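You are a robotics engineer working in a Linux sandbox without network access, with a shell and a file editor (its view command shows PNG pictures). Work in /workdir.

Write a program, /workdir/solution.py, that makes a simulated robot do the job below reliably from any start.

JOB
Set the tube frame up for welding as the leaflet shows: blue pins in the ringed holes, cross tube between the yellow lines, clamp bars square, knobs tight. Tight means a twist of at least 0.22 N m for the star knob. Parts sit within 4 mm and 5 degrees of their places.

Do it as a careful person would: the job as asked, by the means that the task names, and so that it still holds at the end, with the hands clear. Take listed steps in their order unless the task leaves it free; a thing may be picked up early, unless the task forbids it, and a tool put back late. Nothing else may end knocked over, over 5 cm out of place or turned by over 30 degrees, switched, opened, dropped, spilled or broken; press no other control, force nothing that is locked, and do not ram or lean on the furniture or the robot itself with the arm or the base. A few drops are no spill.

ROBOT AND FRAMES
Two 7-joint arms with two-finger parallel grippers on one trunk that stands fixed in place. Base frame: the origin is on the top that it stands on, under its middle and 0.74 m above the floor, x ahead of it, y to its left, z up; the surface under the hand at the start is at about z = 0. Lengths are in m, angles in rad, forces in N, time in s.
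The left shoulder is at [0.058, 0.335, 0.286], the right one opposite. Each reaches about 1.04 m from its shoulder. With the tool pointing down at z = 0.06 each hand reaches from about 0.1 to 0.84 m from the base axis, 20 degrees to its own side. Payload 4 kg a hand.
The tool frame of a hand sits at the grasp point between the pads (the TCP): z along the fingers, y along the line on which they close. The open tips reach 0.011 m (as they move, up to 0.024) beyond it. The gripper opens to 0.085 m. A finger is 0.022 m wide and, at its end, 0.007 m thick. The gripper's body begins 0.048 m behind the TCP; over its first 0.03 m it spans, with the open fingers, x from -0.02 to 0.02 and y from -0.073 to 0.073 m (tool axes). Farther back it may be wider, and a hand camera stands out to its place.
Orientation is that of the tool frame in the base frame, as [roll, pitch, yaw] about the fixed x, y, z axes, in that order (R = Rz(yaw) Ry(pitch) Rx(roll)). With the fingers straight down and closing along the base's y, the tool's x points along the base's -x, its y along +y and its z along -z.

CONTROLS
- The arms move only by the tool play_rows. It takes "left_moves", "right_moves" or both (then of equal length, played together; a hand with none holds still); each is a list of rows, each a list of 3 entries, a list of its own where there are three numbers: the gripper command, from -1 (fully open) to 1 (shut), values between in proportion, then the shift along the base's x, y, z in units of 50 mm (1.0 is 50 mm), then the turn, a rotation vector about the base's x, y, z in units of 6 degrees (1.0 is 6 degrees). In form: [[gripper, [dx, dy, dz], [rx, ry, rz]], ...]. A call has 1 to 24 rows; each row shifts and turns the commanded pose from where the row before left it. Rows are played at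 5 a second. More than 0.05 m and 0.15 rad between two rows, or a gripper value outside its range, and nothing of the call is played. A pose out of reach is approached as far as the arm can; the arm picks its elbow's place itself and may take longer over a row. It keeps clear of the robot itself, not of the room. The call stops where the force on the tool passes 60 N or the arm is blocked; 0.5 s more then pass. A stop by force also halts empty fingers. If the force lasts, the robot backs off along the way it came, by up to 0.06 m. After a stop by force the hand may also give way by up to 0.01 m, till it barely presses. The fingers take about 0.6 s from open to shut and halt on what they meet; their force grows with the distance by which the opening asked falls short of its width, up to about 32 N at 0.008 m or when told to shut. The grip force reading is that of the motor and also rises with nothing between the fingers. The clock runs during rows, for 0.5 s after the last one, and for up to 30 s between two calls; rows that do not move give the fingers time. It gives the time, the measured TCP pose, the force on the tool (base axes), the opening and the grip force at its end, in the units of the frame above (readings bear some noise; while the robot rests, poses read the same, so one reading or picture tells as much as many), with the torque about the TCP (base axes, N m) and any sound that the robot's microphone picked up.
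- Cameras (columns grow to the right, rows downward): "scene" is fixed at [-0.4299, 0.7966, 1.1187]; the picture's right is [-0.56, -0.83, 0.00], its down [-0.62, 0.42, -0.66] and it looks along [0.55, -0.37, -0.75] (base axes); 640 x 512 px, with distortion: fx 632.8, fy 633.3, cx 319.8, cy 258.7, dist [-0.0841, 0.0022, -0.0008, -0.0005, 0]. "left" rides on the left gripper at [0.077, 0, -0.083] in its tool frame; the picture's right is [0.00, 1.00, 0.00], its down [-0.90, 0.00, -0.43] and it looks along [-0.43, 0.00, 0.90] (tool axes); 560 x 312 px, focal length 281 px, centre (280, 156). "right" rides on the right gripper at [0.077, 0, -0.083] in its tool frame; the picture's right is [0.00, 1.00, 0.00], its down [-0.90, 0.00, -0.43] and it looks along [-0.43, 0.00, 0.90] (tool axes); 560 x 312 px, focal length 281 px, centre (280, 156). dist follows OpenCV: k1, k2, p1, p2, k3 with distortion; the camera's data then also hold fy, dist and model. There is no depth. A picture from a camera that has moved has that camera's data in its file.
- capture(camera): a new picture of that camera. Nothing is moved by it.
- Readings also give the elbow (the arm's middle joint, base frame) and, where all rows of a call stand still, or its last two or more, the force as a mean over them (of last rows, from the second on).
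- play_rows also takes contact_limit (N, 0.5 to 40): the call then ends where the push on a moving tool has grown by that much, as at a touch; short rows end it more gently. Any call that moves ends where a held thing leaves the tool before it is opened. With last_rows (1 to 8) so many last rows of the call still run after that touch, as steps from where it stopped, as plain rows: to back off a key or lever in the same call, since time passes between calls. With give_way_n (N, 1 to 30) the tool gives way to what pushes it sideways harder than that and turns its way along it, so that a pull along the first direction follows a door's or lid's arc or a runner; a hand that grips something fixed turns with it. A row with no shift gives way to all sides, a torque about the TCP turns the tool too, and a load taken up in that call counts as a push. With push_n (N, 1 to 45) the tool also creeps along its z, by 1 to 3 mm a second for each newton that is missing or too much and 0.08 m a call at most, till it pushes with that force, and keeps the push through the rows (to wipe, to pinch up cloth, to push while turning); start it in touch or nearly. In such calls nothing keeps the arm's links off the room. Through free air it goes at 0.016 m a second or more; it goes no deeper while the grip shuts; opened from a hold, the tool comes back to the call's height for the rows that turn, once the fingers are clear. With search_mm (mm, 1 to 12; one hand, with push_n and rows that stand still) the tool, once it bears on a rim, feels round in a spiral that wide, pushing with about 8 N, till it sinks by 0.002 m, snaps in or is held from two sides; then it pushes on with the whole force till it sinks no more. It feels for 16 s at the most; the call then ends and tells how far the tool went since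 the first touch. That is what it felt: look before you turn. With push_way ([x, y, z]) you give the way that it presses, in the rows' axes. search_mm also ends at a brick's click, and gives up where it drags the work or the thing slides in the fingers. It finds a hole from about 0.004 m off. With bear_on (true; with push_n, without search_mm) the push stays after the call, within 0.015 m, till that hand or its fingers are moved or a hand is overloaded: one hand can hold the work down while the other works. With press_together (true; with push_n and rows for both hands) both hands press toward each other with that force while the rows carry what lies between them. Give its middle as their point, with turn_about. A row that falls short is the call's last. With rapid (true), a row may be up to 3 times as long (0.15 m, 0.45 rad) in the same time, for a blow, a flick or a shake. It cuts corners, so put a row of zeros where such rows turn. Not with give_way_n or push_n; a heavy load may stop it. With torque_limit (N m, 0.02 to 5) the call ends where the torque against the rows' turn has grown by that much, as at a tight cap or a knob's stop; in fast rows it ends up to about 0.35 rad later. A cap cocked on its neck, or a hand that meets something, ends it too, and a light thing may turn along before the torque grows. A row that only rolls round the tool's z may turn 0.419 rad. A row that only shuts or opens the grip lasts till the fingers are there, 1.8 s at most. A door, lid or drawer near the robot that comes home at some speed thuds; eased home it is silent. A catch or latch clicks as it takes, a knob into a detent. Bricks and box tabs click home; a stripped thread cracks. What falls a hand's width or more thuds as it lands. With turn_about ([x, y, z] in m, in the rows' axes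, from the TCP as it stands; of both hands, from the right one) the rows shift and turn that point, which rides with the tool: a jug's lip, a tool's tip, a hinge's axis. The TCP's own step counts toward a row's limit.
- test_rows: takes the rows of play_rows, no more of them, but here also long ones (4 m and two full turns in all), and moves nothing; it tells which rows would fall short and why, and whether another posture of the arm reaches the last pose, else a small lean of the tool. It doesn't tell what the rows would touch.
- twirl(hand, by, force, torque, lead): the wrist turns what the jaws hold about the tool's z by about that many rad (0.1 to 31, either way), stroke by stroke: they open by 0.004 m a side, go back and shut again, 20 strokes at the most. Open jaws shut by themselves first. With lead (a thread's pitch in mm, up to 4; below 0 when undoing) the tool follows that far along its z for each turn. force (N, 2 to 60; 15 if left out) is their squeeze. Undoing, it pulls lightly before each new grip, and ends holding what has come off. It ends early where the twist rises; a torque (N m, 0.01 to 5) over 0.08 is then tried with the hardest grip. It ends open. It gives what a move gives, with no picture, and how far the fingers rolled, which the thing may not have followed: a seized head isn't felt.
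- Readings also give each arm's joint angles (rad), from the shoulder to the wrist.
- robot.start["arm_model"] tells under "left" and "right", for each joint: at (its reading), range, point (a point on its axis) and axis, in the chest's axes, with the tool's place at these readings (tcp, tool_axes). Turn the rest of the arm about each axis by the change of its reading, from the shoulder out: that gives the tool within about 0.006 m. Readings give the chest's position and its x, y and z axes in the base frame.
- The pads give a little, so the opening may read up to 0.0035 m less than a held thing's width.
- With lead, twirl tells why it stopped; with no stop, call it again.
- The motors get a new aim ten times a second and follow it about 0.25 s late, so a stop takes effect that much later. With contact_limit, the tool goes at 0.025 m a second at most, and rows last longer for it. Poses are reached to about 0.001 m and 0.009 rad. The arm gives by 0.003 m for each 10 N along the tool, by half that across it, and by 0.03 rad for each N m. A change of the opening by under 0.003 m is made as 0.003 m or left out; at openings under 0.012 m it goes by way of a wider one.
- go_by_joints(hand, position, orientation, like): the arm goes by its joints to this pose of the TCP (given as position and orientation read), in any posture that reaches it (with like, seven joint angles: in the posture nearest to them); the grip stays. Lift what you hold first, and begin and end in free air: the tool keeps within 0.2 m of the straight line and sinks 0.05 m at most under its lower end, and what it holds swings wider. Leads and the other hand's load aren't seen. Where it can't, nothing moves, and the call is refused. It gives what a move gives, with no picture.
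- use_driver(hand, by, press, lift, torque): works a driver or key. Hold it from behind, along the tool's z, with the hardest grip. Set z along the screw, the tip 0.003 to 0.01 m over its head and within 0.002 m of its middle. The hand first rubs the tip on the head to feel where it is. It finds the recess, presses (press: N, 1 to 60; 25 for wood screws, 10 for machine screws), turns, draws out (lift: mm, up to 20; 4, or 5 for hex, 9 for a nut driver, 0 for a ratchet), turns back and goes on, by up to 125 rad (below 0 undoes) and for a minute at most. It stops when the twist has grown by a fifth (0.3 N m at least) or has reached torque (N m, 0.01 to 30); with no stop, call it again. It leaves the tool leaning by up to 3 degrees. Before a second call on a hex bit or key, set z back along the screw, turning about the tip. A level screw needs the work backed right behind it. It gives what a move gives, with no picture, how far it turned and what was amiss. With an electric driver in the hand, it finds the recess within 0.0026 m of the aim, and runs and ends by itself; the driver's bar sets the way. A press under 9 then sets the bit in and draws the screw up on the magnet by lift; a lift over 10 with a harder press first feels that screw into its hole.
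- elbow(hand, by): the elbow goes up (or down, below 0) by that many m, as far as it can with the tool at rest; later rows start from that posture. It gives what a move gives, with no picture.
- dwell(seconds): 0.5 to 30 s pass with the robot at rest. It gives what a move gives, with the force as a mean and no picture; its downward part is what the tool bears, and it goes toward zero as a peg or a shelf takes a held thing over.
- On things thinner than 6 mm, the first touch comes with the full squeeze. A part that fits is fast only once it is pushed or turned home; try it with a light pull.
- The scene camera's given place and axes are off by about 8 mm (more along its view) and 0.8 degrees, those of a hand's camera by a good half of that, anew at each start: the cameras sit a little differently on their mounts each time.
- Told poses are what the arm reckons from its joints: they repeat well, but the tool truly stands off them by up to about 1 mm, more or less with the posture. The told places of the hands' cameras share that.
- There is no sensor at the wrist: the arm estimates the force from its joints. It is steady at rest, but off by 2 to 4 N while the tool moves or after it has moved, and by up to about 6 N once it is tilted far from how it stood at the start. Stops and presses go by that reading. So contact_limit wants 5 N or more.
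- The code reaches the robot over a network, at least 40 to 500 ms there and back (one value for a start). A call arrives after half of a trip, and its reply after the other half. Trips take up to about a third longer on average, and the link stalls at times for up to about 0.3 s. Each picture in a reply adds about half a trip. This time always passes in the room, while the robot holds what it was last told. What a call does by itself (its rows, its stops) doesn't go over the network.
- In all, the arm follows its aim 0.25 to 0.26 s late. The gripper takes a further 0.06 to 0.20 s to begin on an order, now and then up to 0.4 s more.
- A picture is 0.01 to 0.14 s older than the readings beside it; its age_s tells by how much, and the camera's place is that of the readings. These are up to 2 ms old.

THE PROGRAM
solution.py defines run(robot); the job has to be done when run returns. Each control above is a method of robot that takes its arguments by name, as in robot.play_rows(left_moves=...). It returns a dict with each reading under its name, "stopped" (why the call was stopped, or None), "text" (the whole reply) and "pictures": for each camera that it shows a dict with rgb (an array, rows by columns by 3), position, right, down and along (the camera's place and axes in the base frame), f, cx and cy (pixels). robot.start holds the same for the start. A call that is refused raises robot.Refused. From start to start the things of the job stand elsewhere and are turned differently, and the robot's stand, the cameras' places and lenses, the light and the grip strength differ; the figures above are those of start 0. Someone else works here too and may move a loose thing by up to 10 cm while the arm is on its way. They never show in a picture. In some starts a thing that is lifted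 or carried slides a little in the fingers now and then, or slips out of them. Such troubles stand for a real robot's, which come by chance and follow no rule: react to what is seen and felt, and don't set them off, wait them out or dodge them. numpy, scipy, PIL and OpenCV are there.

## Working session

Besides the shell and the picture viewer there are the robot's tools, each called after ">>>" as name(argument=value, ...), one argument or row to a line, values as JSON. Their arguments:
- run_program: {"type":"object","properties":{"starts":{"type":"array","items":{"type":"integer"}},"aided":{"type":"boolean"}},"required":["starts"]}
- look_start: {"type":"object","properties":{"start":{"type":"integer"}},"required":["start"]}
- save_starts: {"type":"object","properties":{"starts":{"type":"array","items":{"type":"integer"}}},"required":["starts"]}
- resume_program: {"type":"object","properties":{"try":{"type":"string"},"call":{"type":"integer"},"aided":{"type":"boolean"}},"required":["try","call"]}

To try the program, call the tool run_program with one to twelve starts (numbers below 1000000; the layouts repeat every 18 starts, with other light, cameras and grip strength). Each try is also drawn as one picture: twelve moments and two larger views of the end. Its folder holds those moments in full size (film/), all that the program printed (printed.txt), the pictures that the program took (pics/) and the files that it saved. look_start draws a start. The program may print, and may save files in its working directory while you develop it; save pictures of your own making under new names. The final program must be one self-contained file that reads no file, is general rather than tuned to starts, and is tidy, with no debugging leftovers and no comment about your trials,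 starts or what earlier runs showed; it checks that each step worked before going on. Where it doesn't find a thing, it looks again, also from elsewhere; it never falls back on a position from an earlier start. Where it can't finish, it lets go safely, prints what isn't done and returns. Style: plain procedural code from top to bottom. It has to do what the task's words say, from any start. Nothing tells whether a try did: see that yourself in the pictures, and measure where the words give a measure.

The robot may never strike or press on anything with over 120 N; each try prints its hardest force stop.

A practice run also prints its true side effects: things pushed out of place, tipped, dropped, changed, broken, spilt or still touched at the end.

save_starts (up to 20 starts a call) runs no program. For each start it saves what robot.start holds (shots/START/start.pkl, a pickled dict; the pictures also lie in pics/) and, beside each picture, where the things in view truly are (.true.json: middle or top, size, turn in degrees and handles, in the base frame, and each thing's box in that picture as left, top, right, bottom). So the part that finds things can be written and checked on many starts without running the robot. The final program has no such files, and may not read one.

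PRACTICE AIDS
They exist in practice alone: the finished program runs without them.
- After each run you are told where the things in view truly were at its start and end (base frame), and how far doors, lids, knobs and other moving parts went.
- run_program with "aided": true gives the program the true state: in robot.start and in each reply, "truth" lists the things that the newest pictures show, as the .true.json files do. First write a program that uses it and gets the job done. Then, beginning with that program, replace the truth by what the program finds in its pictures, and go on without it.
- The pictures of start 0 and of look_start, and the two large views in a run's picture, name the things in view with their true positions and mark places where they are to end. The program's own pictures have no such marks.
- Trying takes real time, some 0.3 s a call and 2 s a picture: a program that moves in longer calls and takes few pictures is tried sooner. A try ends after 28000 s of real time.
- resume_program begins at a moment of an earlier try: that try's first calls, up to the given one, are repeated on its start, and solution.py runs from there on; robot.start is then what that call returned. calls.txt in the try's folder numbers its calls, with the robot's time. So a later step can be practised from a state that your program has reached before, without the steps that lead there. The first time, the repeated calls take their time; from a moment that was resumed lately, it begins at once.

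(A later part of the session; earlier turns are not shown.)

```bash
cd /workdir && cat src/40_plan.py src/30_arm.py
```

```text
# ---------------------------------------------------------------- reach and clearance

def block(at, yaw, half, top, rounding=0.0, slope=0.0):
    """An upright obstacle; its top may rise by slope along its second axis."""
    return np.array([at[0], at[1], yaw, half[0], half[1], top, rounding, slope])


def tall_obstacles():
    """The camera mast, the arms' columns and the leaflet."""
    blocks = [block((0, 0), 0, (0, 0), 0.09, 0.055), block((-0.02, 0), 0, (0.062, 0), 0.125, 0.034),
              block((-0.05, 0), 0, (0.05, 0), 1.5, 0.02)]
    blocks += [block(W.shoulder[hand], 0, (0, 0), 0.36, 0.052) for hand in HANDS]
    return blocks + ([] if W.leaflet is None else [W.leaflet])


def part_block(part):
    """The upright box, or for a round part the cylinder, that holds a part."""
    corners, yaw = corners_of(part), bearing(part.axes[:, 0])
    if part.kind in ROUND:
        return block(part.at, 0, (0, 0), corners[:, 2].max(), np.linalg.norm((corners - part.at)[:, :2], axis=1).max())
    return block(part.at, yaw, np.abs((corners - part.at) @ spin(yaw)).max(axis=0), corners[:, 2].max())


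def part_balls(part):
    """Balls (x, y, z, radius) that roughly fill a part."""
    if part.kind == "pin":
        balls = [(0, 0, 0, 0.0135), (0, 0, -0.019, 0.009)]
    elif part.kind == "knob":
        balls = [(*at, 0.012) for at in circle(0.012, count=5)]
    else:
        reach = HALF[part.kind][0] - 0.01
        balls = [(x, 0, 0, 0.012) for x in np.linspace(-reach, reach, int(reach / 0.008))]
    balls = np.array(balls)
    return np.column_stack([part.at + balls[:, :3] @ part.axes.T, balls[:, 3]])


def obstacles(but=None):
    blocks = tall_obstacles() + [block((0, 0), 0, (2, 2), 0.0)]
    if W.plate is not None:
        blocks.append(block(W.plate, W.plate[2], PLATE_HALF, PLATE_TOP))
        blocks += [block(stud, 0, (0, 0), PLATE_TOP + STUD_HEIGHT, 0.004) for stud in on_plate(STUDS)]
    return np.array(blocks + [part_block(part) for part in W.parts if part is not but])


def block_distances(points, blocks):
    x, y, yaw, length, width, top, rounding, slope = np.transpose(blocks)
    dx, dy = points[..., 0, None] - x, points[..., 1, None] - y
    along, across = dx * np.cos(yaw) + dy * np.sin(yaw), dy * np.cos(yaw) - dx * np.sin(yaw)
    beside = off_corner(np.abs(along) - length, np.abs(across) - width) - rounding
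    above = (points[..., 2, None] - top - slope * np.minimum(across, 0.6 * width)) / np.hypot(1, slope)
    return off_corner(beside, above).min(axis=-1)


def off_corner(one, other):
    """The distance from a square corner, given those from its two faces; inside it is below 0."""
    return np.where((one > 0) & (other > 0), np.hypot(one, other), np.maximum(one, other))


def map_value(image, points):
    return sample(image, (points[..., :2] - MAP_CORNER) / CELL)


def clearance(balls, blocks):
    """The least distance of balls (..., n, 4) from the blocks and from the clutter on the bench."""
    distances = [np.hypot(np.maximum(map_value(image, balls), 0), np.maximum(balls[..., 2] - top, 0))
                 for top, image in W.distance_to.items()]
    return (np.min([block_distances(balls, blocks)] + distances, axis=0) - balls[..., 3]).min(axis=-1)


def tip_length(gap):
    """How far the finger tips reach beyond the TCP."""
    return np.interp(gap, [0.0, 0.025, 0.04, 0.06, 0.085], [0.024, 0.0237, 0.0224, 0.0189, 0.011])


def hand_balls(gap):
    """The gripper and its camera as balls (x, y, z, radius) in the tool frame."""
    tip, balls = tip_length(gap), []
    for side in (-1, 1):
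        for back, radius in ((0.004, 0.004), (0.011, 0.0045), (0.019, 0.006), (0.029, 0.009)):
            balls += [(x * (0.0115 - radius), side * (gap / 2 + radius), tip - back, radius) for x in (-1, 0, 1)]
        balls += [(0, side * (gap / 2 + 0.016), tip - 0.045, 0.016), (0, side * 0.052, -0.063, 0.022),
                  (0, side * 0.02, -0.065, 0.022), (-0.04, side * 0.008, -0.093, 0.021), (0.06, side * 0.025, -0.16, 0.03)]
    balls += [(0, 0, z, 0.048) for z in (-0.11, -0.16, -0.21, -0.26, -0.31)]
    balls += [(0.082, 0, -0.088, 0.028), (0.055, 0, -0.11, 0.02)]
    return np.array(balls)


def balls_at(poses, balls):
    centres = poses[:, None, :3] + np.einsum("nij,bj->nbi", axes_of(poses), balls[:, :3])
    return np.concatenate([centres, np.broadcast_to(balls[:, 3:], centres.shape[:2] + (1,))], axis=-1)


def wrist_of(hand, poses):
    """Where the wrist is, as seen from the shoulder."""
    return poses[..., :3] - WRIST_BACK * axes_of(poses)[..., 2] - W.shoulder[hand]


def twist_of(hand, poses):
    """The wrist's roll from the middle of its range, where the camera points away from the shoulder."""
    return wrap(poses[..., 3] - bearing(wrist_of(hand, poses).T) - np.pi)


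def elbow_over(wrist):
    """Where the elbow is at its highest, as seen from the shoulder."""
    span, level = np.linalg.norm(wrist, axis=1), np.hypot(wrist[:, 0], wrist[:, 1])
    lift = np.arctan2(wrist[:, 2], level) + np.arccos(
        np.clip((UPPER_ARM ** 2 + span ** 2 - FOREARM ** 2) / (2 * UPPER_ARM * span), -1, 1))
    return UPPER_ARM * np.column_stack([wrist[:, :2] * (np.cos(lift) / level)[:, None], np.sin(lift)])


def ease(hand, poses):
    """How far (about in rad) the arm, elbow up, is from the end of its reach; below 0 is beyond it."""
    axes, wrist = axes_of(poses), wrist_of(hand, poses)
    span, level = np.linalg.norm(wrist, axis=1), np.hypot(wrist[:, 0], wrist[:, 1])
    forearm = unit(wrist - elbow_over(wrist))
    bend = np.arccos(np.clip(np.sum(forearm * axes[:, :, 2], axis=1), -1, 1))
    hinge = np.cross(axes[:, :, 2], forearm)
    roll = np.arctan2(np.sum(hinge * axes[:, :, 0], axis=1), np.sum(hinge * axes[:, :, 1], axis=1))
    mast = MAST - W.shoulder[hand][:2]
    share = np.clip(wrist[:, :2] @ mast.T / level[:, None] ** 2, 0, 0.9)
    off_mast = np.linalg.norm(share[..., None] * wrist[:, None, :2] - mast, axis=-1).min(axis=1)
    ahead, aside = ((wrist + W.shoulder[hand])[:, :2] * np.sign(W.shoulder[hand][:2])).T
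    off_other = np.linalg.norm(wrist + W.shoulder[hand] - W.shoulder[other_hand(hand)], axis=1)
    room = np.min([span - 0.252, 0.72 - span, level - 0.15, off_mast - 0.08, off_other - 0.14,
                   np.maximum(ahead, aside) - 0.05], axis=0)
    return np.min([8 * room, 1.97 - bend, bend - 0.25, 2.92 - np.abs(roll), 2.8 - np.abs(bearing(wrist.T))], axis=0)


def plain_posture(hand, pose):
    """Roughly the joint angles that reach a pose with the elbow up."""
    wrist, sign = wrist_of(hand, pose), 1 if hand == "right" else -1
    upper = elbow_over(wrist[None])[0] / UPPER_ARM
    forearm = unit(wrist - UPPER_ARM * upper)
    angles = (sign * bearing(wrist), np.arcsin(upper @ heading(bearing(wrist))), 0.0, np.arccos(upper @ forearm), 0.0,
              np.arccos(forearm @ axes_of(pose)[:, 2]), sign * twist_of(hand, pose))
    return [float(angle) for angle in angles]


# ---------------------------------------------------------------- ways through the air

def swing(hand, start, end, bow=0.0):
    """Poses round the shoulder from start to end, the wrist rolling the way that its range allows."""
    first, last = ([np.hypot(*wrist_of(hand, pose)[:2]), bearing(wrist_of(hand, pose)), pose[2],
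                    twist_of(hand, pose), *pose[4:]] for pose in (start, end))
    share = np.linspace(0, 1, 401)
    radius, round_, z, twist, lean, roll = (first + np.outer(share, np.subtract(last, first))).T
    radius = radius + bow * np.sin(np.pi * share)
    poses = np.column_stack([radius * np.cos(round_), radius * np.sin(round_), z, twist + round_ + np.pi, lean, roll])
    poses[:, :2] += W.shoulder[hand][:2] + WRIST_BACK * axes_of(poses)[:, :2, 2]
    steps = np.diff(poses, axis=0)
    way = np.cumsum(np.maximum(np.linalg.norm(steps[:, :3], axis=1) / 0.03, np.linalg.norm(steps[:, 3:], axis=1) / 0.09))
    count = int(np.ceil(way[-1] + 1e-6))
    return poses[1 + np.minimum(np.searchsorted(way, np.arange(1, count + 1) * way[-1] / count), 399)]


def crossings(hand, start, end):
    """Ways across: straight, bowed, and where the mast is in the way, tucked in by the arm's own column."""
    for bow in (0.0, -0.06, 0.06, -0.13, 0.13):
        yield swing(hand, start, end, bow)
    ends = np.array([start, end])
    rounds, past_mast = bearing(wrist_of(hand, ends).T), abs(bearing(MAST[0] - W.shoulder[hand][:2])) - 0.5
    if np.abs(rounds).max() > past_mast and min(start[2], end[2]) > 0.165:
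        for radius, twist in itertools.product((0.2, 0.175), (*twist_of(hand, ends), -1.5, 1.5)):
            tucked = [upright(hand, W.shoulder[hand] + radius * heading(round_), start[2], twist) for round_ in rounds]
            yield np.vstack([swing(hand, *leg) for leg in zip([start] + tucked, tucked + [end])])


def way_between(hand, start, goal, balls, blocks):
    """A clear way from start to goal: up, across and down; None if there is none."""
    ends = np.array([start, goal])
    room = clearance(balls_at(ends, balls), blocks) - 0.002
    head_room = (block_distances(balls_at(ends, balls), tall_obstacles()) - balls[:, 3]).min() - 0.003
    least_ease = min(0.0, ease(hand, ends).min() - 0.03)
    margins = (0.02, 0.01) if head_room > 0.004 else (0.02, 0.01, head_room)
    for margin, height in itertools.product(margins, (0.0, 0.1, 0.115, 0.13, 0.15, 0.17, 0.2, 0.24, 0.29, 0.34)):
        first, last = (raised(pose, max(height - pose[2], 0)) for pose in ends)
        wanted = np.minimum(margin, [room[0], max(head_room, 0.004), room[1]])
        if clearance(balls_at(np.array([first, last]), balls), blocks).min() < wanted[1]:
            continue
        for across in crossings(hand, first, last):
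            legs = [line(start, first, 0.03), across, line(last, goal, 0.03)]
            if all(ease(hand, leg).min() >= least_ease and clearance(balls_at(leg, balls), blocks).min() >= need
                   for leg, need in zip(legs, wanted)):
                poses = np.vstack([start] + legs)
                return poses[1:][np.abs(wrap(np.diff(poses, axis=0))).max(axis=1) > 2e-4]
    return None


def laden(gap, held):
    return hand_balls(gap) if held is None else np.vstack([hand_balls(gap), part_balls(held)])


def route(hand, goal):
    return way_between(hand, pose_now(hand), goal, laden(opening(hand), W.held[hand]), obstacles())


def arrived(hand, goal):
    miss = difference(goal, pose_now(hand))
    return np.linalg.norm(miss[:3]) < 0.006 and np.linalg.norm(miss[3:]) < 0.05


def swivel(hand):
    """How far the elbow has swung out of the arm's upright plane."""
    return abs(W.now[hand + "_joint angles"][2])


def go_plainly(hand, goal):
    """Go by the joints to a pose, into the posture with the elbow up."""
    try:
        note(W.robot.go_by_joints(hand=hand, position=goal[:3].tolist(), like=plain_posture(hand, goal),
                                  orientation=Rotation.from_matrix(axes_of(goal)).as_euler("xyz").tolist()))
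    except W.robot.Refused:
        return
    heed(hand, W.now["stopped"])


def straighten(hand, allowed=0.45):
    """Bring the elbow back up; it wanders as the wrist rolls."""
    if swivel(hand) > allowed:
        note(W.robot.elbow(hand=hand, by=0.3))
        heed(hand)
    room = clearance(balls_at(pose_now(hand)[None], laden(opening(hand), W.held[hand])), obstacles())[0]
    if swivel(hand) > 1.5 * allowed and room > 0.008 + 0.02 * swivel(hand) ** 2:
        go_plainly(hand, pose_now(hand))


def can_follow(hand, way):
    """Ask the robot whether it can follow a way without meeting itself or a joint's end."""
    return "fall short" not in W.robot.test_rows(**{hand + "_moves": rows_through(hand, way, 0.04)[:24]})["text"]


def follow(hand, way):
    for stretch in np.array_split(way, len(way) // 22 + 1) if len(way) else ():
        if not can_follow(hand, stretch):
            straighten(hand, 0.1)
            if not can_follow(hand, stretch):
                unwind(hand)
                raise OutOfReach("the %s arm can't follow its way" % hand)
        heed(hand, play(hand, rows_through(hand, stretch, 0.04) + [still_row(hand)]))
        if not arrived(hand, stretch[-1]):
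            must_shift(hand, stretch[-1], 0.01)
        if not arrived(hand, stretch[-1]):
            unwind(hand)
            raise OutOfReach("the %s hand fell short" % hand)
        straighten(hand)


def travel(hand, goal):
    way = route(hand, goal)
    if way is None:
        raise OutOfReach("there is no clear way for the %s hand" % hand)
    follow(hand, way)


def upright(hand, point, z, twist):
    """The pose with the fingers down over a point and this roll of the wrist."""
    return np.array([*point[:2], z, wrap(bearing(point - W.shoulder[hand]) + np.pi + twist), 0.0, 0.0])


def parking_pose(hand, twist):
    """High over the bench on the hand's own side."""
    point = W.shoulder[hand] + 0.44 * heading(1.1 if hand == "left" else -0.8)
    return upright(hand, point, 0.35, np.clip(twist, -2.3, 2.3))


def unwind(hand):
    """If the elbow has swung far out, take the arm up and by its joints back to its own side."""
    if swivel(hand) > 0.8:
        must_shift(hand, raised(pose_now(hand), 0.36 - pose_now(hand)[2]), 0.03)
        if pose_now(hand)[2] > 0.25:
            go_plainly(hand, parking_pose(hand, W.now[hand + "_joint angles"][6] * (1 if hand == "right" else -1)))


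def park(hand):
    unwind(hand)
    try:
        travel(hand, parking_pose(hand, twist_of(hand, pose_now(hand))))
    except OutOfReach:
        must_shift(hand, raised(pose_now(hand), 0.36 - pose_now(hand)[2]), 0.03)
        go_plainly(hand, parking_pose(hand, twist_of(hand, pose_now(hand))))
        travel(hand, parking_pose(hand, twist_of(hand, pose_now(hand))))


def take_over(hand):
    """Give the bench to this hand: the other one gets out of its way."""
    if W.active != hand:
        park(other_hand(hand))
        W.active = hand
    W.plate = W.plate_for.get(hand, W.plate)


# ---------------------------------------------------------------- driving the arms

def note(reply):
    W.now = reply
    return reply


def other_hand(hand):
    return HANDS[1 - HANDS.index(hand)]


def pose_now(hand):
    return pose_of(np.array(W.now[hand + "_position"], float),
                   Rotation.from_euler("xyz", W.now[hand + "_orientation"]).as_matrix())


def opening(hand):
    return W.now[hand + "_finger_gap"]


def difference(goal, pose):
    change = goal - pose
    change[..., 3] = wrap(change[..., 3])
    return change


def line(start, end, step):
    """Poses along a straight move, close enough together to be one row each."""
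    change = difference(end, start)
    count = int(np.ceil(max(np.linalg.norm(change[:3]) / step, np.linalg.norm(change[3:]) / 0.11, 1e-3)))
    return start + np.outer(np.arange(1, count + 1) / count, change)


def rows_through(hand, poses, step):
    """Rows for play_rows that lead from the present pose through the given ones."""
    rows, last = [], pose_now(hand)
    for goal in poses:
        for pose in line(last, goal, step):
            turn = Rotation.from_matrix(axes_of(pose) @ axes_of(last).T).as_rotvec()
            rows.append([W.grip[hand], ((pose - last)[:3] / 0.05).tolist(), (turn / np.radians(6)).tolist()])
            last = pose
    return rows


def still_row(hand):
    return [W.grip[hand], [0.0, 0.0, 0.0], [0.0, 0.0, 0.0]]


def play(hand, rows, **options):
    """Play rows, as many as there are; returns why they were stopped, if they were."""
    for k in range(0, len(rows), 24):
        if note(W.robot.play_rows(**{hand + "_moves": rows[k:k + 24]}, **options))["stopped"]:
            return W.now["stopped"]
    return None


def set_jaws(hand, gap):
    W.grip[hand] = float(np.clip(1 - gap / 0.0425, -1, 1))
    play(hand, [still_row(hand)])


def shift(hand, goal, step=0.02, **options):
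    """A straight move; returns why it was stopped, if it was."""
    return play(hand, rows_through(hand, [goal], step) + [still_row(hand)], **options)


def must_shift(hand, goal, step=0.02):
    heed(hand, shift(hand, goal, step))


def heed(hand, stop=None):
    """Raise Trouble if the hand was stopped, or has lost what it held."""
    if W.held[hand] is not None and (opening(hand) < 0.006 or "left the tool" in (stop or "")):
        raise Trouble("the %s slipped out of the %s hand" % (W.held[hand].kind, hand))
    if stop:
        raise Trouble("the %s hand was stopped: %s" % (hand, stop))


def look(hand):
    return make_view(W.robot.capture(camera=hand)["pictures"][hand], hand, opening(hand))
```

View /workdir/runs/042_start94/film.png

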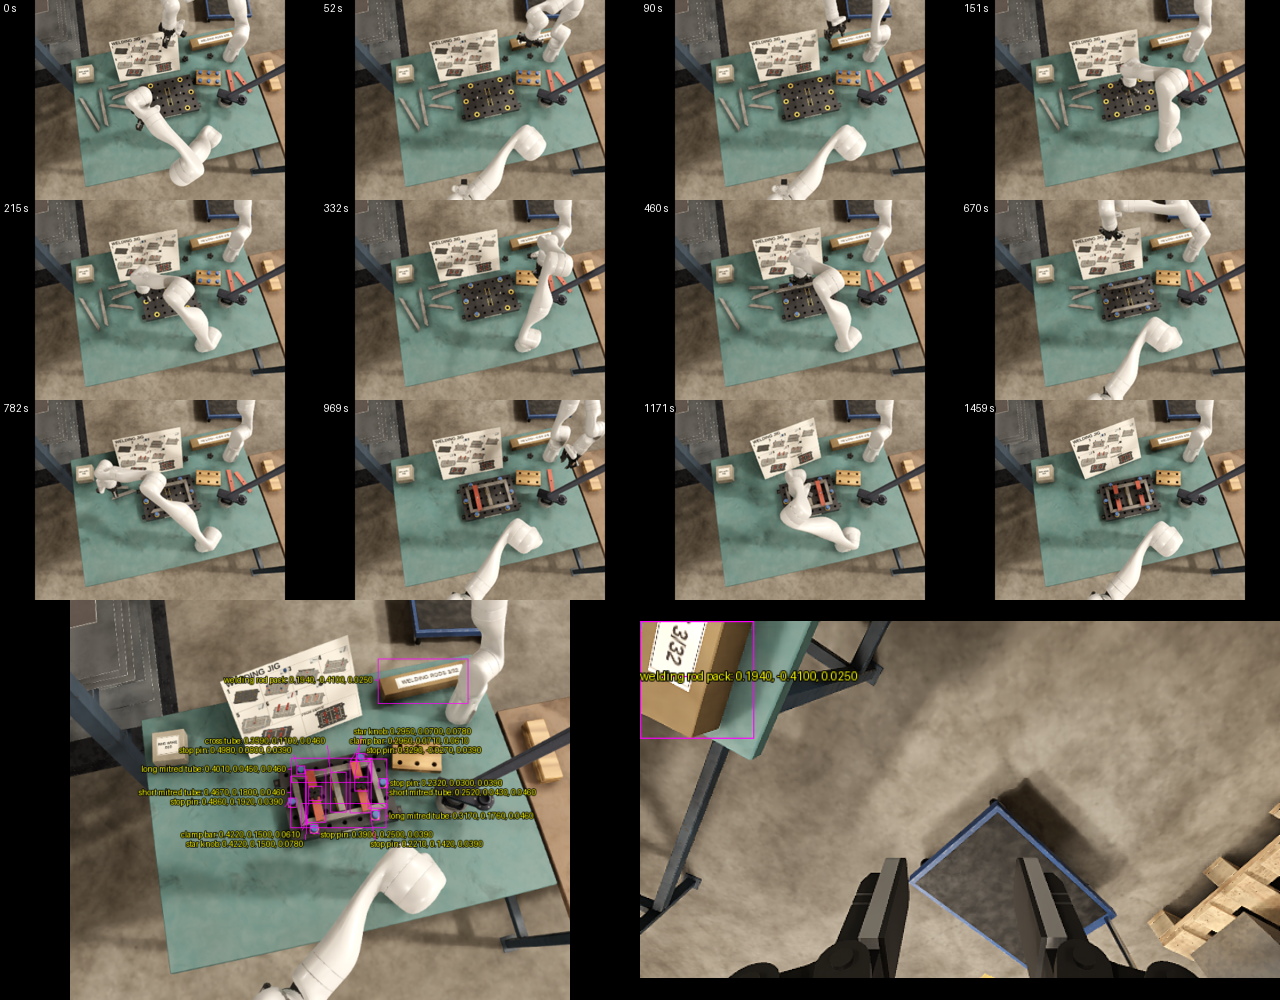

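```bash
cd /workdir && wc -l src/* && cat dev/build.sh
```

```text
  145 src/10_head.py
  177 src/20_cam.py
  177 src/25_parts.py
  289 src/27_find.py
   82 src/30_arm.py
  291 src/40_plan.py
   85 src/45_view.py
   96 src/50_cal.py
  205 src/60_grip.py
  252 src/65_move.py
  309 src/70_job.py
 2108 total
#!/bin/bash
cd /workdir; cat src/*.py > lib.py; cat lib.py "$@" > solution.py; python3 -m py_compile solution.py
```

```bash
cd /workdir && cat src/70_job.py
```

```text
# ---------------------------------------------------------------- the job

def job_places():
    """The parts' places on the jig, in the leaflet's order."""
    def place(kind, uv, height, yaw=0.0, aside=(0.0, 0.0)):
        return SimpleNamespace(kind=kind, uv=uv, height=height, yaw=yaw, aside=np.append(aside, 0), part=None, tries=0)

    return ([place("pin", ring, 0.011) for ring in RINGS]
            + [place("long tube", (0, side * 0.0775), 0.01, np.pi * (side < 0), (0, -side * 0.0025)) for side in (1, -1)]
            + [place("short tube", (side * 0.1275, 0), 0.01, -side * np.pi / 2) for side in (1, -1)]
            + [place("cross tube", (0, 0), 0.01, np.pi / 2)]
            + [place("clamp bar", stud, 0.025, np.pi / 2) for stud in STUDS]
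            + [place("knob", stud, 0.042) for stud in STUDS])


def target_of(place, hand):
    plate = W.plate_for[hand]
    return new_part(place.kind, on_plate(place.uv, place.height, plate), spin(plate[2] + place.yaw))


def loose(*kinds):
    return [part for part in W.parts if part.kind in kinds and not any(place.part is part for place in W.places)]


def close_views(hand, points, count, avoid=(), along=UP):
    """Views of points from close by, each from another side."""
    views = list(avoid)
    for _ in range(count):
        view, _ = go_and_look(hand, points, 0.21, np.zeros(len(points)), views, along)
        if view is not None:
            views.append(view)
    return views[len(avoid):]


def views_of(part, count, avoid=()):
    """Close views of a part. To tell how high a long part lies, they have to differ across it."""
    return close_views(W.active, spine_of(part), count, avoid, UP if part.kind in ROUND else part.axes[:, 0])


def examine(part):
    """Work out afresh how a part lies from two close views; it is forgotten if they don't show it."""
    for hand in sorted(HANDS, key=lambda hand: hand != W.active):
        take_over(hand)
        views = views_of(part, 2)
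        if len(views) == 2:
            break
    forget(part)
    first, seen = len(W.parts), measured(part, views)
    if seen.quality < 0.9 or seen.shown < 0.8:
        find_parts(views, part.kind, fallen=True)
    if seen.quality > 0.7 and all(other.quality < seen.quality for other in W.parts[first:] if other.kind == part.kind):
        W.parts[first:] = [seen]
    for other in W.parts[first:]:
        other.sure = len(other.views) == len(views) and np.linalg.norm(other.at - part.at) < 0.04 + 0.6 * HALF[part.kind][0]
    if not any(same_part(part, other) for other in W.parts[first:]):
        W.ruled_out.append(part)
        mislaid(part)
    for view in views:
        update_map(view)


def around(point, radius):
    points = np.array([(x, y, 0) for x in np.linspace(-1, 1, 7) for y in np.linspace(-1, 1, 7) if np.hypot(x, y) < 1.1])
    return points * radius + [point[0], point[1], 0.025]


def all_found(kind):
    return sum(part.sure for part in known(kind)) == COUNT[kind]


def jig_views():
    return [registered(view) for view in scan(W.active, on_plate(HOLES, 0.02), 0.24)]


def search_jig():
    """Look for a knob that has fallen onto the jig; if it can't be made out how it lies, take it off by feel."""
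    spot = odd_spot(review())
    views = [] if spot is None else [registered(view) for view in close_views(W.active, around(spot, 0.03), 3)]
    spot = odd_spot(views)
    if spot is None:
        return
    guesses = [seated(place, views) for place in W.places[-2:] if place.part is None]
    guesses += [guess for view in views[:2] for guess in round_part_at(view, views, "knob", project(view, spot), True)]
    guesses = [guess for guess in guesses if guess.quality > 0.75 and np.linalg.norm((guess.at - spot)[:2]) < 0.03]
    if not guesses:
        return fish_out("knob", spot - 0.006 * UP, WIDE_PLAY)
    W.parts.append(max(guesses, key=quality))
    W.parts[-1].sure = True


def search(kind):
    """Look for missing parts: round where one was last, then on their side of the bench, then everywhere."""
    if kind == "knob" and kind in W.last_seen and over_plate(W.last_seen[kind], 0.07):
        search_jig()
    own = "left" if kind in TUBES else "right"
    areas = [(W.active, around(W.last_seen[kind], radius), nearest)
             for radius, nearest in ((0.11, 0.27), (0.24, 0.34)) if kind in W.last_seen]
    areas += [(own, bench_points(*SIDE[own]), 0.3)]
    areas += [(hand, bench_points(*span, -0.4, 0.42), 0.33) for hand, span in (("right", (-0.2, 0.7)), ("left", (-0.7, 0.3)))]
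    W.ruled_out = []
    for hand, points, nearest in () if all_found(kind) else areas:
        views = []
        for fallen in (False, True):
            take_over(hand)
            views += scan(hand, points, nearest, views)
            for part in [part for part in loose(*COUNT) if fallen and is_gone(part, views)]:
                mislaid(part)
                find_parts(views, part.kind, fallen)
            for _ in range(4):
                find_parts(views, kind, fallen)
                doubtful = [part for part in loose(kind) if not part.sure]
                if all_found(kind):
                    return
                if not doubtful:
                    break
                for part in doubtful:
                    examine(part)
    W.last_seen[kind] = on_plate((0, 0))


def misplacement(part, target):
    """How far a part is off: along, across and up (m), and its turn (rad)."""
    axis = 2 if part.kind in ROUND else 1
    facing = part.axes[:, axis] @ target.axes[:, axis]
    turn = np.arccos(np.clip(facing if part.kind in ROUND + MITRED else abs(facing), -1, 1))
    return np.abs(np.append((part.at - target.at) @ target.axes, turn))


def allowance(place):
    """How far off a part may be. The long tubes have to be exact for the short ones to go in between."""
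    open_ends = any(other.kind == "short tube" and other.part is None for other in W.places)
    if place.kind == "long tube" and open_ends and place.tries < 5:
        return np.array([0.0007, 0.0012, 0.0025, 0.012])
    return np.array([0.003, 0.0025, 0.003, 0.04])


def seated(place, views):
    """The part that the views show in or right by a place, with how well they show it."""
    target = target_of(place, W.active)
    return max((fitted(new_part(place.kind, target.at, spin(turn) @ target.axes), views, SEATED)
                for turn in (np.arange(5) * 0.25 if place.kind == "knob" else [0.0])), key=quality)


def check_place(place, part, views, extra=2):
    """Note whether a part is in its place, by the views and, if need be, so many extra ones from other sides."""
    target, limit = target_of(place, W.active), allowance(place)
    exact, own = limit[0] < 0.001, []
    least = 0.78 if exact or place.kind == "pin" else 0.6
    while True:
        seen = seated(place, own if exact else views + own)
        clear = seen.quality > least and seen.shown > (0.85 if exact else 0.2)
        good = clear and (misplacement(seen, target) < limit).all()
        more = [] if good or (clear and own) or len(own) == extra else views_of(target, 1, own)
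        if not more:
            break
        own += map(registered, more)
    part.sure, part.quality, part.shown = good or (seen.quality > 0.78 and len(own) > 0), seen.quality, seen.shown
    if part.sure:
        part.at, part.axes, part.views = seen.at, seen.axes, seen.views
    place.part = part if good else None


def check_placing(place, part):
    """Check a part that has just been let go. That a tube rests with an end on another one shows only from its side."""
    if place.kind in ("short tube", "cross tube"):
        check_place(place, part, [registered(look_aside(W.active, -0.07 * part.axes[:, 1]))], 0)
    else:
        check_place(place, part, [registered(look(W.active))])


def clamped(place):
    """Whether a tight knob holds the part of this place, so that it is not to be touched."""
    knobs = [other for other in W.places if other.kind == "knob" and other.part is not None]
    return any(place.kind in MITRED or np.allclose(place.uv, knob.uv) for knob in knobs)


def review(everything=False):
    """Make sure that what has been placed is still in place; returns the views of the jig."""
    views = jig_views()
    for place in [place for place in W.places if place.part is not None and (everything or not clamped(place))]:
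        check_place(place, place.part, views)
    W.in_doubt = False
    return views


def nearly_placed(part, place):
    height = RIM["knob"] + 0.002 if part.kind == "knob" else 0.003
    reach = 0.004 if part.kind in ROUND else 0.015
    return part.kind == place.kind and (misplacement(part, target_of(place, W.active)) < (reach, reach, height, 0.25)).all()


def in_some_place(part):
    return any(nearly_placed(part, place) for place in W.places)


def bring(parts, place, ways=(direct_moves, detour_moves)):
    """Move one of the parts to the place, or else to where it can better be got at."""
    move = choose_move(parts, place, ways)
    if move is None and (place.kind not in ROUND or in_some_place(parts[0])):
        for part in parts:
            part.sure = False
        raise Trouble("no way was found to move the %s" % place.kind)
    if move is None:
        mislaid(parts[0])
        corners = corners_of(parts[0])
        fish_out(place.kind, np.append((corners.min(axis=0) + corners.max(axis=0))[:2] / 2, parts[0].at[2]), 0.008)
    elif move.place is None:
        carry(move)
    else:
        part = adjust(move) if nearly_placed(move.part, place) else carry(move)
        place.tries += 1
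        check_placing(place, part)


def fill(place):
    """Do the next thing toward filling a place. What has fallen onto the jig is dealt with first."""
    kind = place.kind
    doubtful = [part for part in W.parts if not part.sure and (part.kind == kind or over_plate(part.at, 0.03))]
    strays = [part for part in loose(*COUNT) if over_plate(part.at, 0.03) and part.at[2] > 0.035 and not in_some_place(part)]
    there = [part for part in loose(kind) if nearly_placed(part, place)]
    if doubtful:
        examine(doubtful[0])
    elif not (strays or all_found(kind) or (kind in W.sought and loose(kind))):
        search(kind)
        W.sought.add(kind)
        if not loose(kind):
            raise Trouble("no %s was found" % kind)
    elif W.in_doubt:
        review()
    elif strays:
        W.in_doubt = True
        if there or strays[0].kind != kind:
            bring(strays[:1], next(other for other in W.places if other.kind == strays[0].kind), (detour_moves,))
        else:
            bring(strays[:1], place)
    elif there and kind != "knob" and (misplacement(there[0], target_of(place, W.active)) < allowance(place)).all():
        place.part = there[0]
    else:
        bring(there or [part for part in loose(kind) if not in_some_place(part)] or loose(kind), place)


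def recover(hand):
    """Get a hand free after trouble: what it still holds is put back, and it is lifted clear."""
    if W.held[hand] is not None:
        W.in_doubt |= bool(over_plate(pose_now(hand)[:3], 0.12))
        try:
            heed(hand, W.now["stopped"] if "left the tool" in (W.now["stopped"] or "") else None)
            if W.came_from is not None:
                must_shift(hand, raised(pose_now(hand), max(0.14 - pose_now(hand)[2], 0.0)))
                set_down(hand, *W.came_from)
        except Trouble:
            set_free(hand)
    if W.held[hand] is not None or W.grip[hand] > 0.9:
        set_free(hand)
    shift(hand, raised(pose_now(hand), max(0.14 - pose_now(hand)[2], 0.0)))


def attempt(step, *arguments):
    """Do a step and tell whether it went through; after trouble the hand is got free."""
    try:
        step(*arguments)
        return True
    except (Trouble, W.robot.Refused) as trouble:
        print("Trouble: %s." % trouble)
    recover(W.active)
    return False


def survey(hand):
    """Calibrate a hand's camera, and find the parts on its side of the bench."""
    take_over(hand)
    first = [] if W.plate_for else [find_plate()]
    views = calibrate(hand)
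    if W.leaflet is None:
        W.leaflet = find_leaflet(views + [corrected(view) for view in first])
    for view in views:
        update_map(view)
    views = views[:1] + scan(hand, bench_points(*SIDE[hand]))
    for kind in ("long tube",) if hand == "left" else ("pin", "clamp bar", "knob"):
        find_parts(views, kind)


def set_up():
    """Fill the places in their order, and look the jig over before each clamping step."""
    troubles, reviewed = 0, set()
    for _ in range(150):
        place = next((place for place in W.places if place.part is None), None)
        if place is None or troubles > 10 or place.tries > 12:
            return
        if place.kind in ("clamp bar", "knob") and place.kind not in reviewed:
            reviewed.add(place.kind)
            W.in_doubt = True
        if not attempt(fill, place):
            troubles += 1 if loose(place.kind) else 2
        elif place.part is not None:
            troubles = 0


def run(robot):
    begin(robot)
    if all(any(attempt(survey, hand) for _ in range(3)) for hand in ("right", "left")):
        set_up()
        attempt(review, True)
    attempt(park, W.active)
    for place in W.places:
        if place.part is None:
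            print("Not done: the %s at (%.3f, %.3f) on the jig." % (place.kind, *place.uv))
```

```bash
cd /workdir && cat src/65_move.py
```

```text
# ---------------------------------------------------------------- picking up and setting down

def settle(hand, goal):
    """Shift to a pose, and again while the hand stays off it."""
    for gain in (1.0, 1.0, 0.6, 0.6, 0.6):
        miss = difference(goal, pose_now(hand))
        if np.linalg.norm(miss[:2]) < 0.0004 and abs(miss[2]) < 0.001 and np.abs(miss[3:]).max() < 0.008:
            return
        must_shift(hand, pose_now(hand) + gain * miss, 0.015)


def feel_to(hand, goal, step, force):
    """Move gently toward a pose till something is felt; returns how far off the hand is then."""
    for _ in range(3):
        before = pose_now(hand)
        stop = shift(hand, goal, step, contact_limit=force)
        heed(hand, stop if stop and "as much as was asked" not in stop else None)
        if not stop or np.linalg.norm((pose_now(hand) - before)[:3]) < 0.0015:
            break
    return np.linalg.norm((goal - pose_now(hand))[:3])


def pose_to_hold(part, held, near):
    """The tool pose closest to near at which the held part would lie as this one does."""
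    turns = alike_turns(part.kind, False)
    if part.kind == "pin" or (part.kind == "knob" and not part.views):
        turns = np.array([spin(np.radians(k)) for k in range(360)])
    axes = part.axes @ turns @ held.axes.T
    axes = axes[np.argmax(np.einsum("nij,ij->n", axes, axes_of(near)))]
    return pose_of(part.at - axes @ held.at, axes)


def held_in_room(hand):
    pose, held = pose_now(hand), W.held[hand]
    return new_part(held.kind, pose[:3] + axes_of(pose) @ held.at, axes_of(pose) @ held.axes)


def set_held(hand, part):
    pose = pose_now(hand)
    W.held[hand] = new_part(part.kind, (part.at - pose[:3]) @ axes_of(pose), axes_of(pose).T @ part.axes)


def look_again(hand, part):
    """Measure a part once more from right above it, since someone may have moved it."""
    view = look(hand)
    seen = fitted(part, [view], FLAT)
    change = seen.at - part.at
    if seen.quality < 0.6 or np.linalg.norm(change) > 0.005:
        for other in loose(part.kind):
            if other is not part and is_gone(other, [view]):
                mislaid(other)
        mislaid(part)
        find_parts([view], part.kind)
        for other in loose(part.kind):
            other.sure &= not any(other_view is view for other_view in other.views)
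        raise Trouble("the %s is no longer where it was" % part.kind)
    if part.kind == "long tube":
        change -= part.axes[:, 0] * (change @ part.axes[:, 0])
    part.at, part.axes = part.at + change, seen.axes
    update_map(view)


def take_hold(move):
    """Go to a part and shut the jaws on it."""
    hand, part = move.hand, move.part
    held, width = as_held(part.kind, move.grip), W.grips[part.kind].width[move.grip]
    take_over(hand)
    set_jaws(hand, width + move.play)
    try:
        travel(hand, raised(move.pick, HOVER))
        look_again(hand, part)
        pose = pose_to_hold(part, held, move.pick)
        if not can_follow(hand, line(pose_now(hand), pose, 0.02)):
            raise OutOfReach("the %s hand can't get down to the %s" % (hand, part.kind))
    except OutOfReach:
        W.refused[hand].append(move.pick)
        raise
    settle(hand, raised(pose, corners_of(part)[:, 2].max() - pose[2] + tip_length(width) + 0.006))
    part.sure = False
    if feel_to(hand, pose, 0.005, 12) > 0.003:
        W.refused[hand].append(move.pick)
        raise Trouble("the fingers met something beside the %s" % part.kind)
    set_jaws(hand, 0.0)
    narrowest = 0.02 if part.kind == "knob" and not move.place else width - 0.0035
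    if not narrowest < opening(hand) < width + 0.0035:
        W.refused[hand].append(move.pick)
        raise Trouble("the %s was not gripped" % part.kind)
    forget(part)
    set_held(hand, part)
    W.held[hand].at[1], W.held[hand].axes = held.at[1], held.axes
    W.came_from = (held_in_room(hand), pose_now(hand))


def lift(hand, step=0.02):
    must_shift(hand, raised(pose_now(hand), HOVER), step)


def let_go(hand):
    """Open the jaws a little and draw the hand clear; returns the part as it was left."""
    part, fingers = held_in_room(hand), axes_of(pose_now(hand))[:, 2]
    W.held[hand] = None
    W.parts.append(part)
    set_jaws(hand, opening(hand) + release_play(part))
    if tipping(part):
        must_shift(hand, moved(pose_now(hand), -0.03 * unit(fingers * [1, 1, 0]) + 0.001 * UP), 0.004)
    lift(hand)
    return part


def view_of_held(hand):
    """A view of the held part; a tube's end doesn't show in front of another tube."""
    view, part = look(hand), held_in_room(hand)
    if part.kind in TUBES:
        ends = project(view, corners_of(part, top_face(part)))
        if any(covered(view, end, TUBES) for end in ends[in_view(view, ends)]):
            return look_aside(hand, 0.04 * part.axes[:, 0])
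    return view


def measure_in_hand(hand):
    """Find how the held part sits between the fingers: it may have slid down or, if held off its middle, swung."""
    view, part, pose = view_of_held(hand), held_in_room(hand), pose_now(hand)
    swing = 2 * np.linalg.norm((part.at - pose[:3])[:2])
    seen = fitted(part, [view], np.add(HELD, (0, 0, 0, 0, swing, 0)), frame=spin(pose[3]))
    if seen.quality > 0.6:
        set_held(hand, seen)


def lower(hand, goal, rim):
    """Lower the held part onto its seat, feeling round for that if the part lands on a rim this high."""
    feel_to(hand, raised(goal, -0.003), 0.002, 10)
    if rim and pose_now(hand)[2] > goal[2] + min(0.003, 0.2 * rim):
        play(hand, [still_row(hand)] * 3, push_n=14, search_mm=5, push_way=[0, 0, -1])
        feel_to(hand, raised(pose_now(hand), goal[2] - 0.003 - pose_now(hand)[2]), 0.002, 10)
        if pose_now(hand)[2] > goal[2] + 0.4 * rim:
            raise Trouble("the %s would not go down into its place" % W.held[hand].kind)


def screw_on(hand):
    """Turn the held knob, which is on its stud, till it is tight."""
    for _ in range(7):
        stop = note(W.robot.twirl(hand=hand, by=15, lead=KNOB_PITCH, torque=KNOB_TORQUE))["stopped"]
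        if stop:
            break
    W.grip[hand] = 1 - opening(hand) / 0.0425
    if "torque asked" not in (stop or ""):
        let_go(hand)
        raise Trouble("the knob did not come tight: %s" % stop)


def set_down(hand, target, near, place=None):
    """Carry the held part to a target, lower it till it rests, and let go; returns it as it was left."""
    aside = np.zeros(3) if place is None else spin(W.plate[2]) @ place.aside
    rim = RIM[target.kind] if over_plate(target.at) or in_pin_block(target) else 0.0
    try:
        travel(hand, raised(near, HOVER))
        measure_in_hand(hand)
        if not arrived(hand, raised(near, HOVER)):
            must_shift(hand, raised(near, HOVER))
        goal = pose_to_hold(target, W.held[hand], near)
        if not can_follow(hand, line(pose_now(hand), goal, 0.02)):
            raise OutOfReach("the %s hand can't get down with the %s" % (hand, target.kind))
    except OutOfReach:
        W.refused[hand].append(near)
        raise
    settle(hand, raised(moved(goal, aside), max(rim + 0.006, 0.012)))
    if place is not None and place.kind == "knob":
        lower(hand, raised(goal, KNOB_THREAD), rim - KNOB_THREAD)
        screw_on(hand)
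    else:
        lower(hand, raised(moved(goal, aside), -0.003 * tipping(target)), rim)
    if aside.any():
        slide_to(hand, moved(goal, -0.3 * aside))
    return let_go(hand)


def slide_to(hand, goal):
    """Slide the held part on its seat to a pose, or till it meets something."""
    goal = raised(goal, pose_now(hand)[2] - goal[2])
    for gain in (1.0, 0.8, 0.6):
        miss = difference(goal, pose_now(hand))
        along = abs(miss[:3] @ held_in_room(hand).axes[:, 0])
        if gain == 1.0 or along > 0.0003 or abs(miss[3]) > 0.012:
            feel_to(hand, pose_now(hand) + gain * miss, 0.001, 12)


def carry(move):
    take_hold(move)
    lift(move.hand, 0.012)
    return set_down(move.hand, move.target, move.put, move.place)


def adjust(move):
    """Put right a part that is nearly in its place, without lifting it."""
    hand = move.hand
    take_hold(move)
    if move.part.kind == "knob":
        screw_on(hand)
    else:
        goal = pose_to_hold(move.target, W.held[hand], pose_now(hand))
        slide_to(hand, moved(goal, -0.3 * spin(W.plate[2]) @ move.place.aside))
    return let_go(hand)


def set_free(hand):
    """Lower whatever is still between the fingers onto what is under it, and open them."""
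    if W.held[hand] is not None:
        part, W.held[hand] = held_in_room(hand), None
        mislaid(part)
        if opening(hand) > 0.006:
            shift(hand, raised(pose_now(hand), -part.at[2]), 0.004, contact_limit=8)
    set_jaws(hand, max(opening(hand) + RELEASE_PLAY, 0.04))


def fishing_move(spot, play):
    """A move that takes a lump of a knob's size from as near this spot as the fingers can get."""
    steps = both_ways((0, 0.006, 0.012, 0.018))
    for offset in sorted(itertools.product(steps, steps, (0, 0.008, 0.016, 0.024, 0.032)), key=np.linalg.norm):
        lump = new_part("knob", spot + spin(W.plate[2]) @ offset, spin(W.plate[2]))
        if any(hold_costs(hand, lump, lump, False, play)[1].min() < 1.5 for hand in HANDS):
            return choose_move([lump], W.places[-1], (detour_moves,), (play,))
    return None


def room_to_lift(hand, pose):
    poses = line(raised(pose, 0.02), raised(pose, HOVER), 0.01)
    return clearance(balls_at(poses, laden(opening(hand), W.held[hand])), things_on_bench(None)).mean()


def fish_out(kind, spot, play):
    """Take a pin or knob by feel, where no proper grip can be had, and leave it on a free spot."""
    move = fishing_move(spot, play)
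    if move is None:
        raise Trouble("the fingers can't get at the %s" % kind)
    hand = move.hand
    take_over(hand)
    W.refused[hand].append(move.pick)
    set_jaws(hand, W.grips["knob"].width[move.grip] + play)
    travel(hand, raised(move.pick, HOVER))
    settle(hand, raised(move.pick, 0.04))
    feel_to(hand, move.pick, 0.004, 8)
    set_jaws(hand, 0.0)
    set_held(hand, new_part(kind, spot, np.eye(3)))
    W.in_doubt, W.came_from = True, None
    feel_to(hand, max((moved(pose_now(hand), aside) for aside in circle(0.02, 0.002, 8)),
                      key=lambda pose: room_to_lift(hand, pose)), 0.004, 8)
    lift(hand, 0.012)
    travel(hand, raised(move.put, HOVER))
    set_free(hand)
    lift(hand)
```

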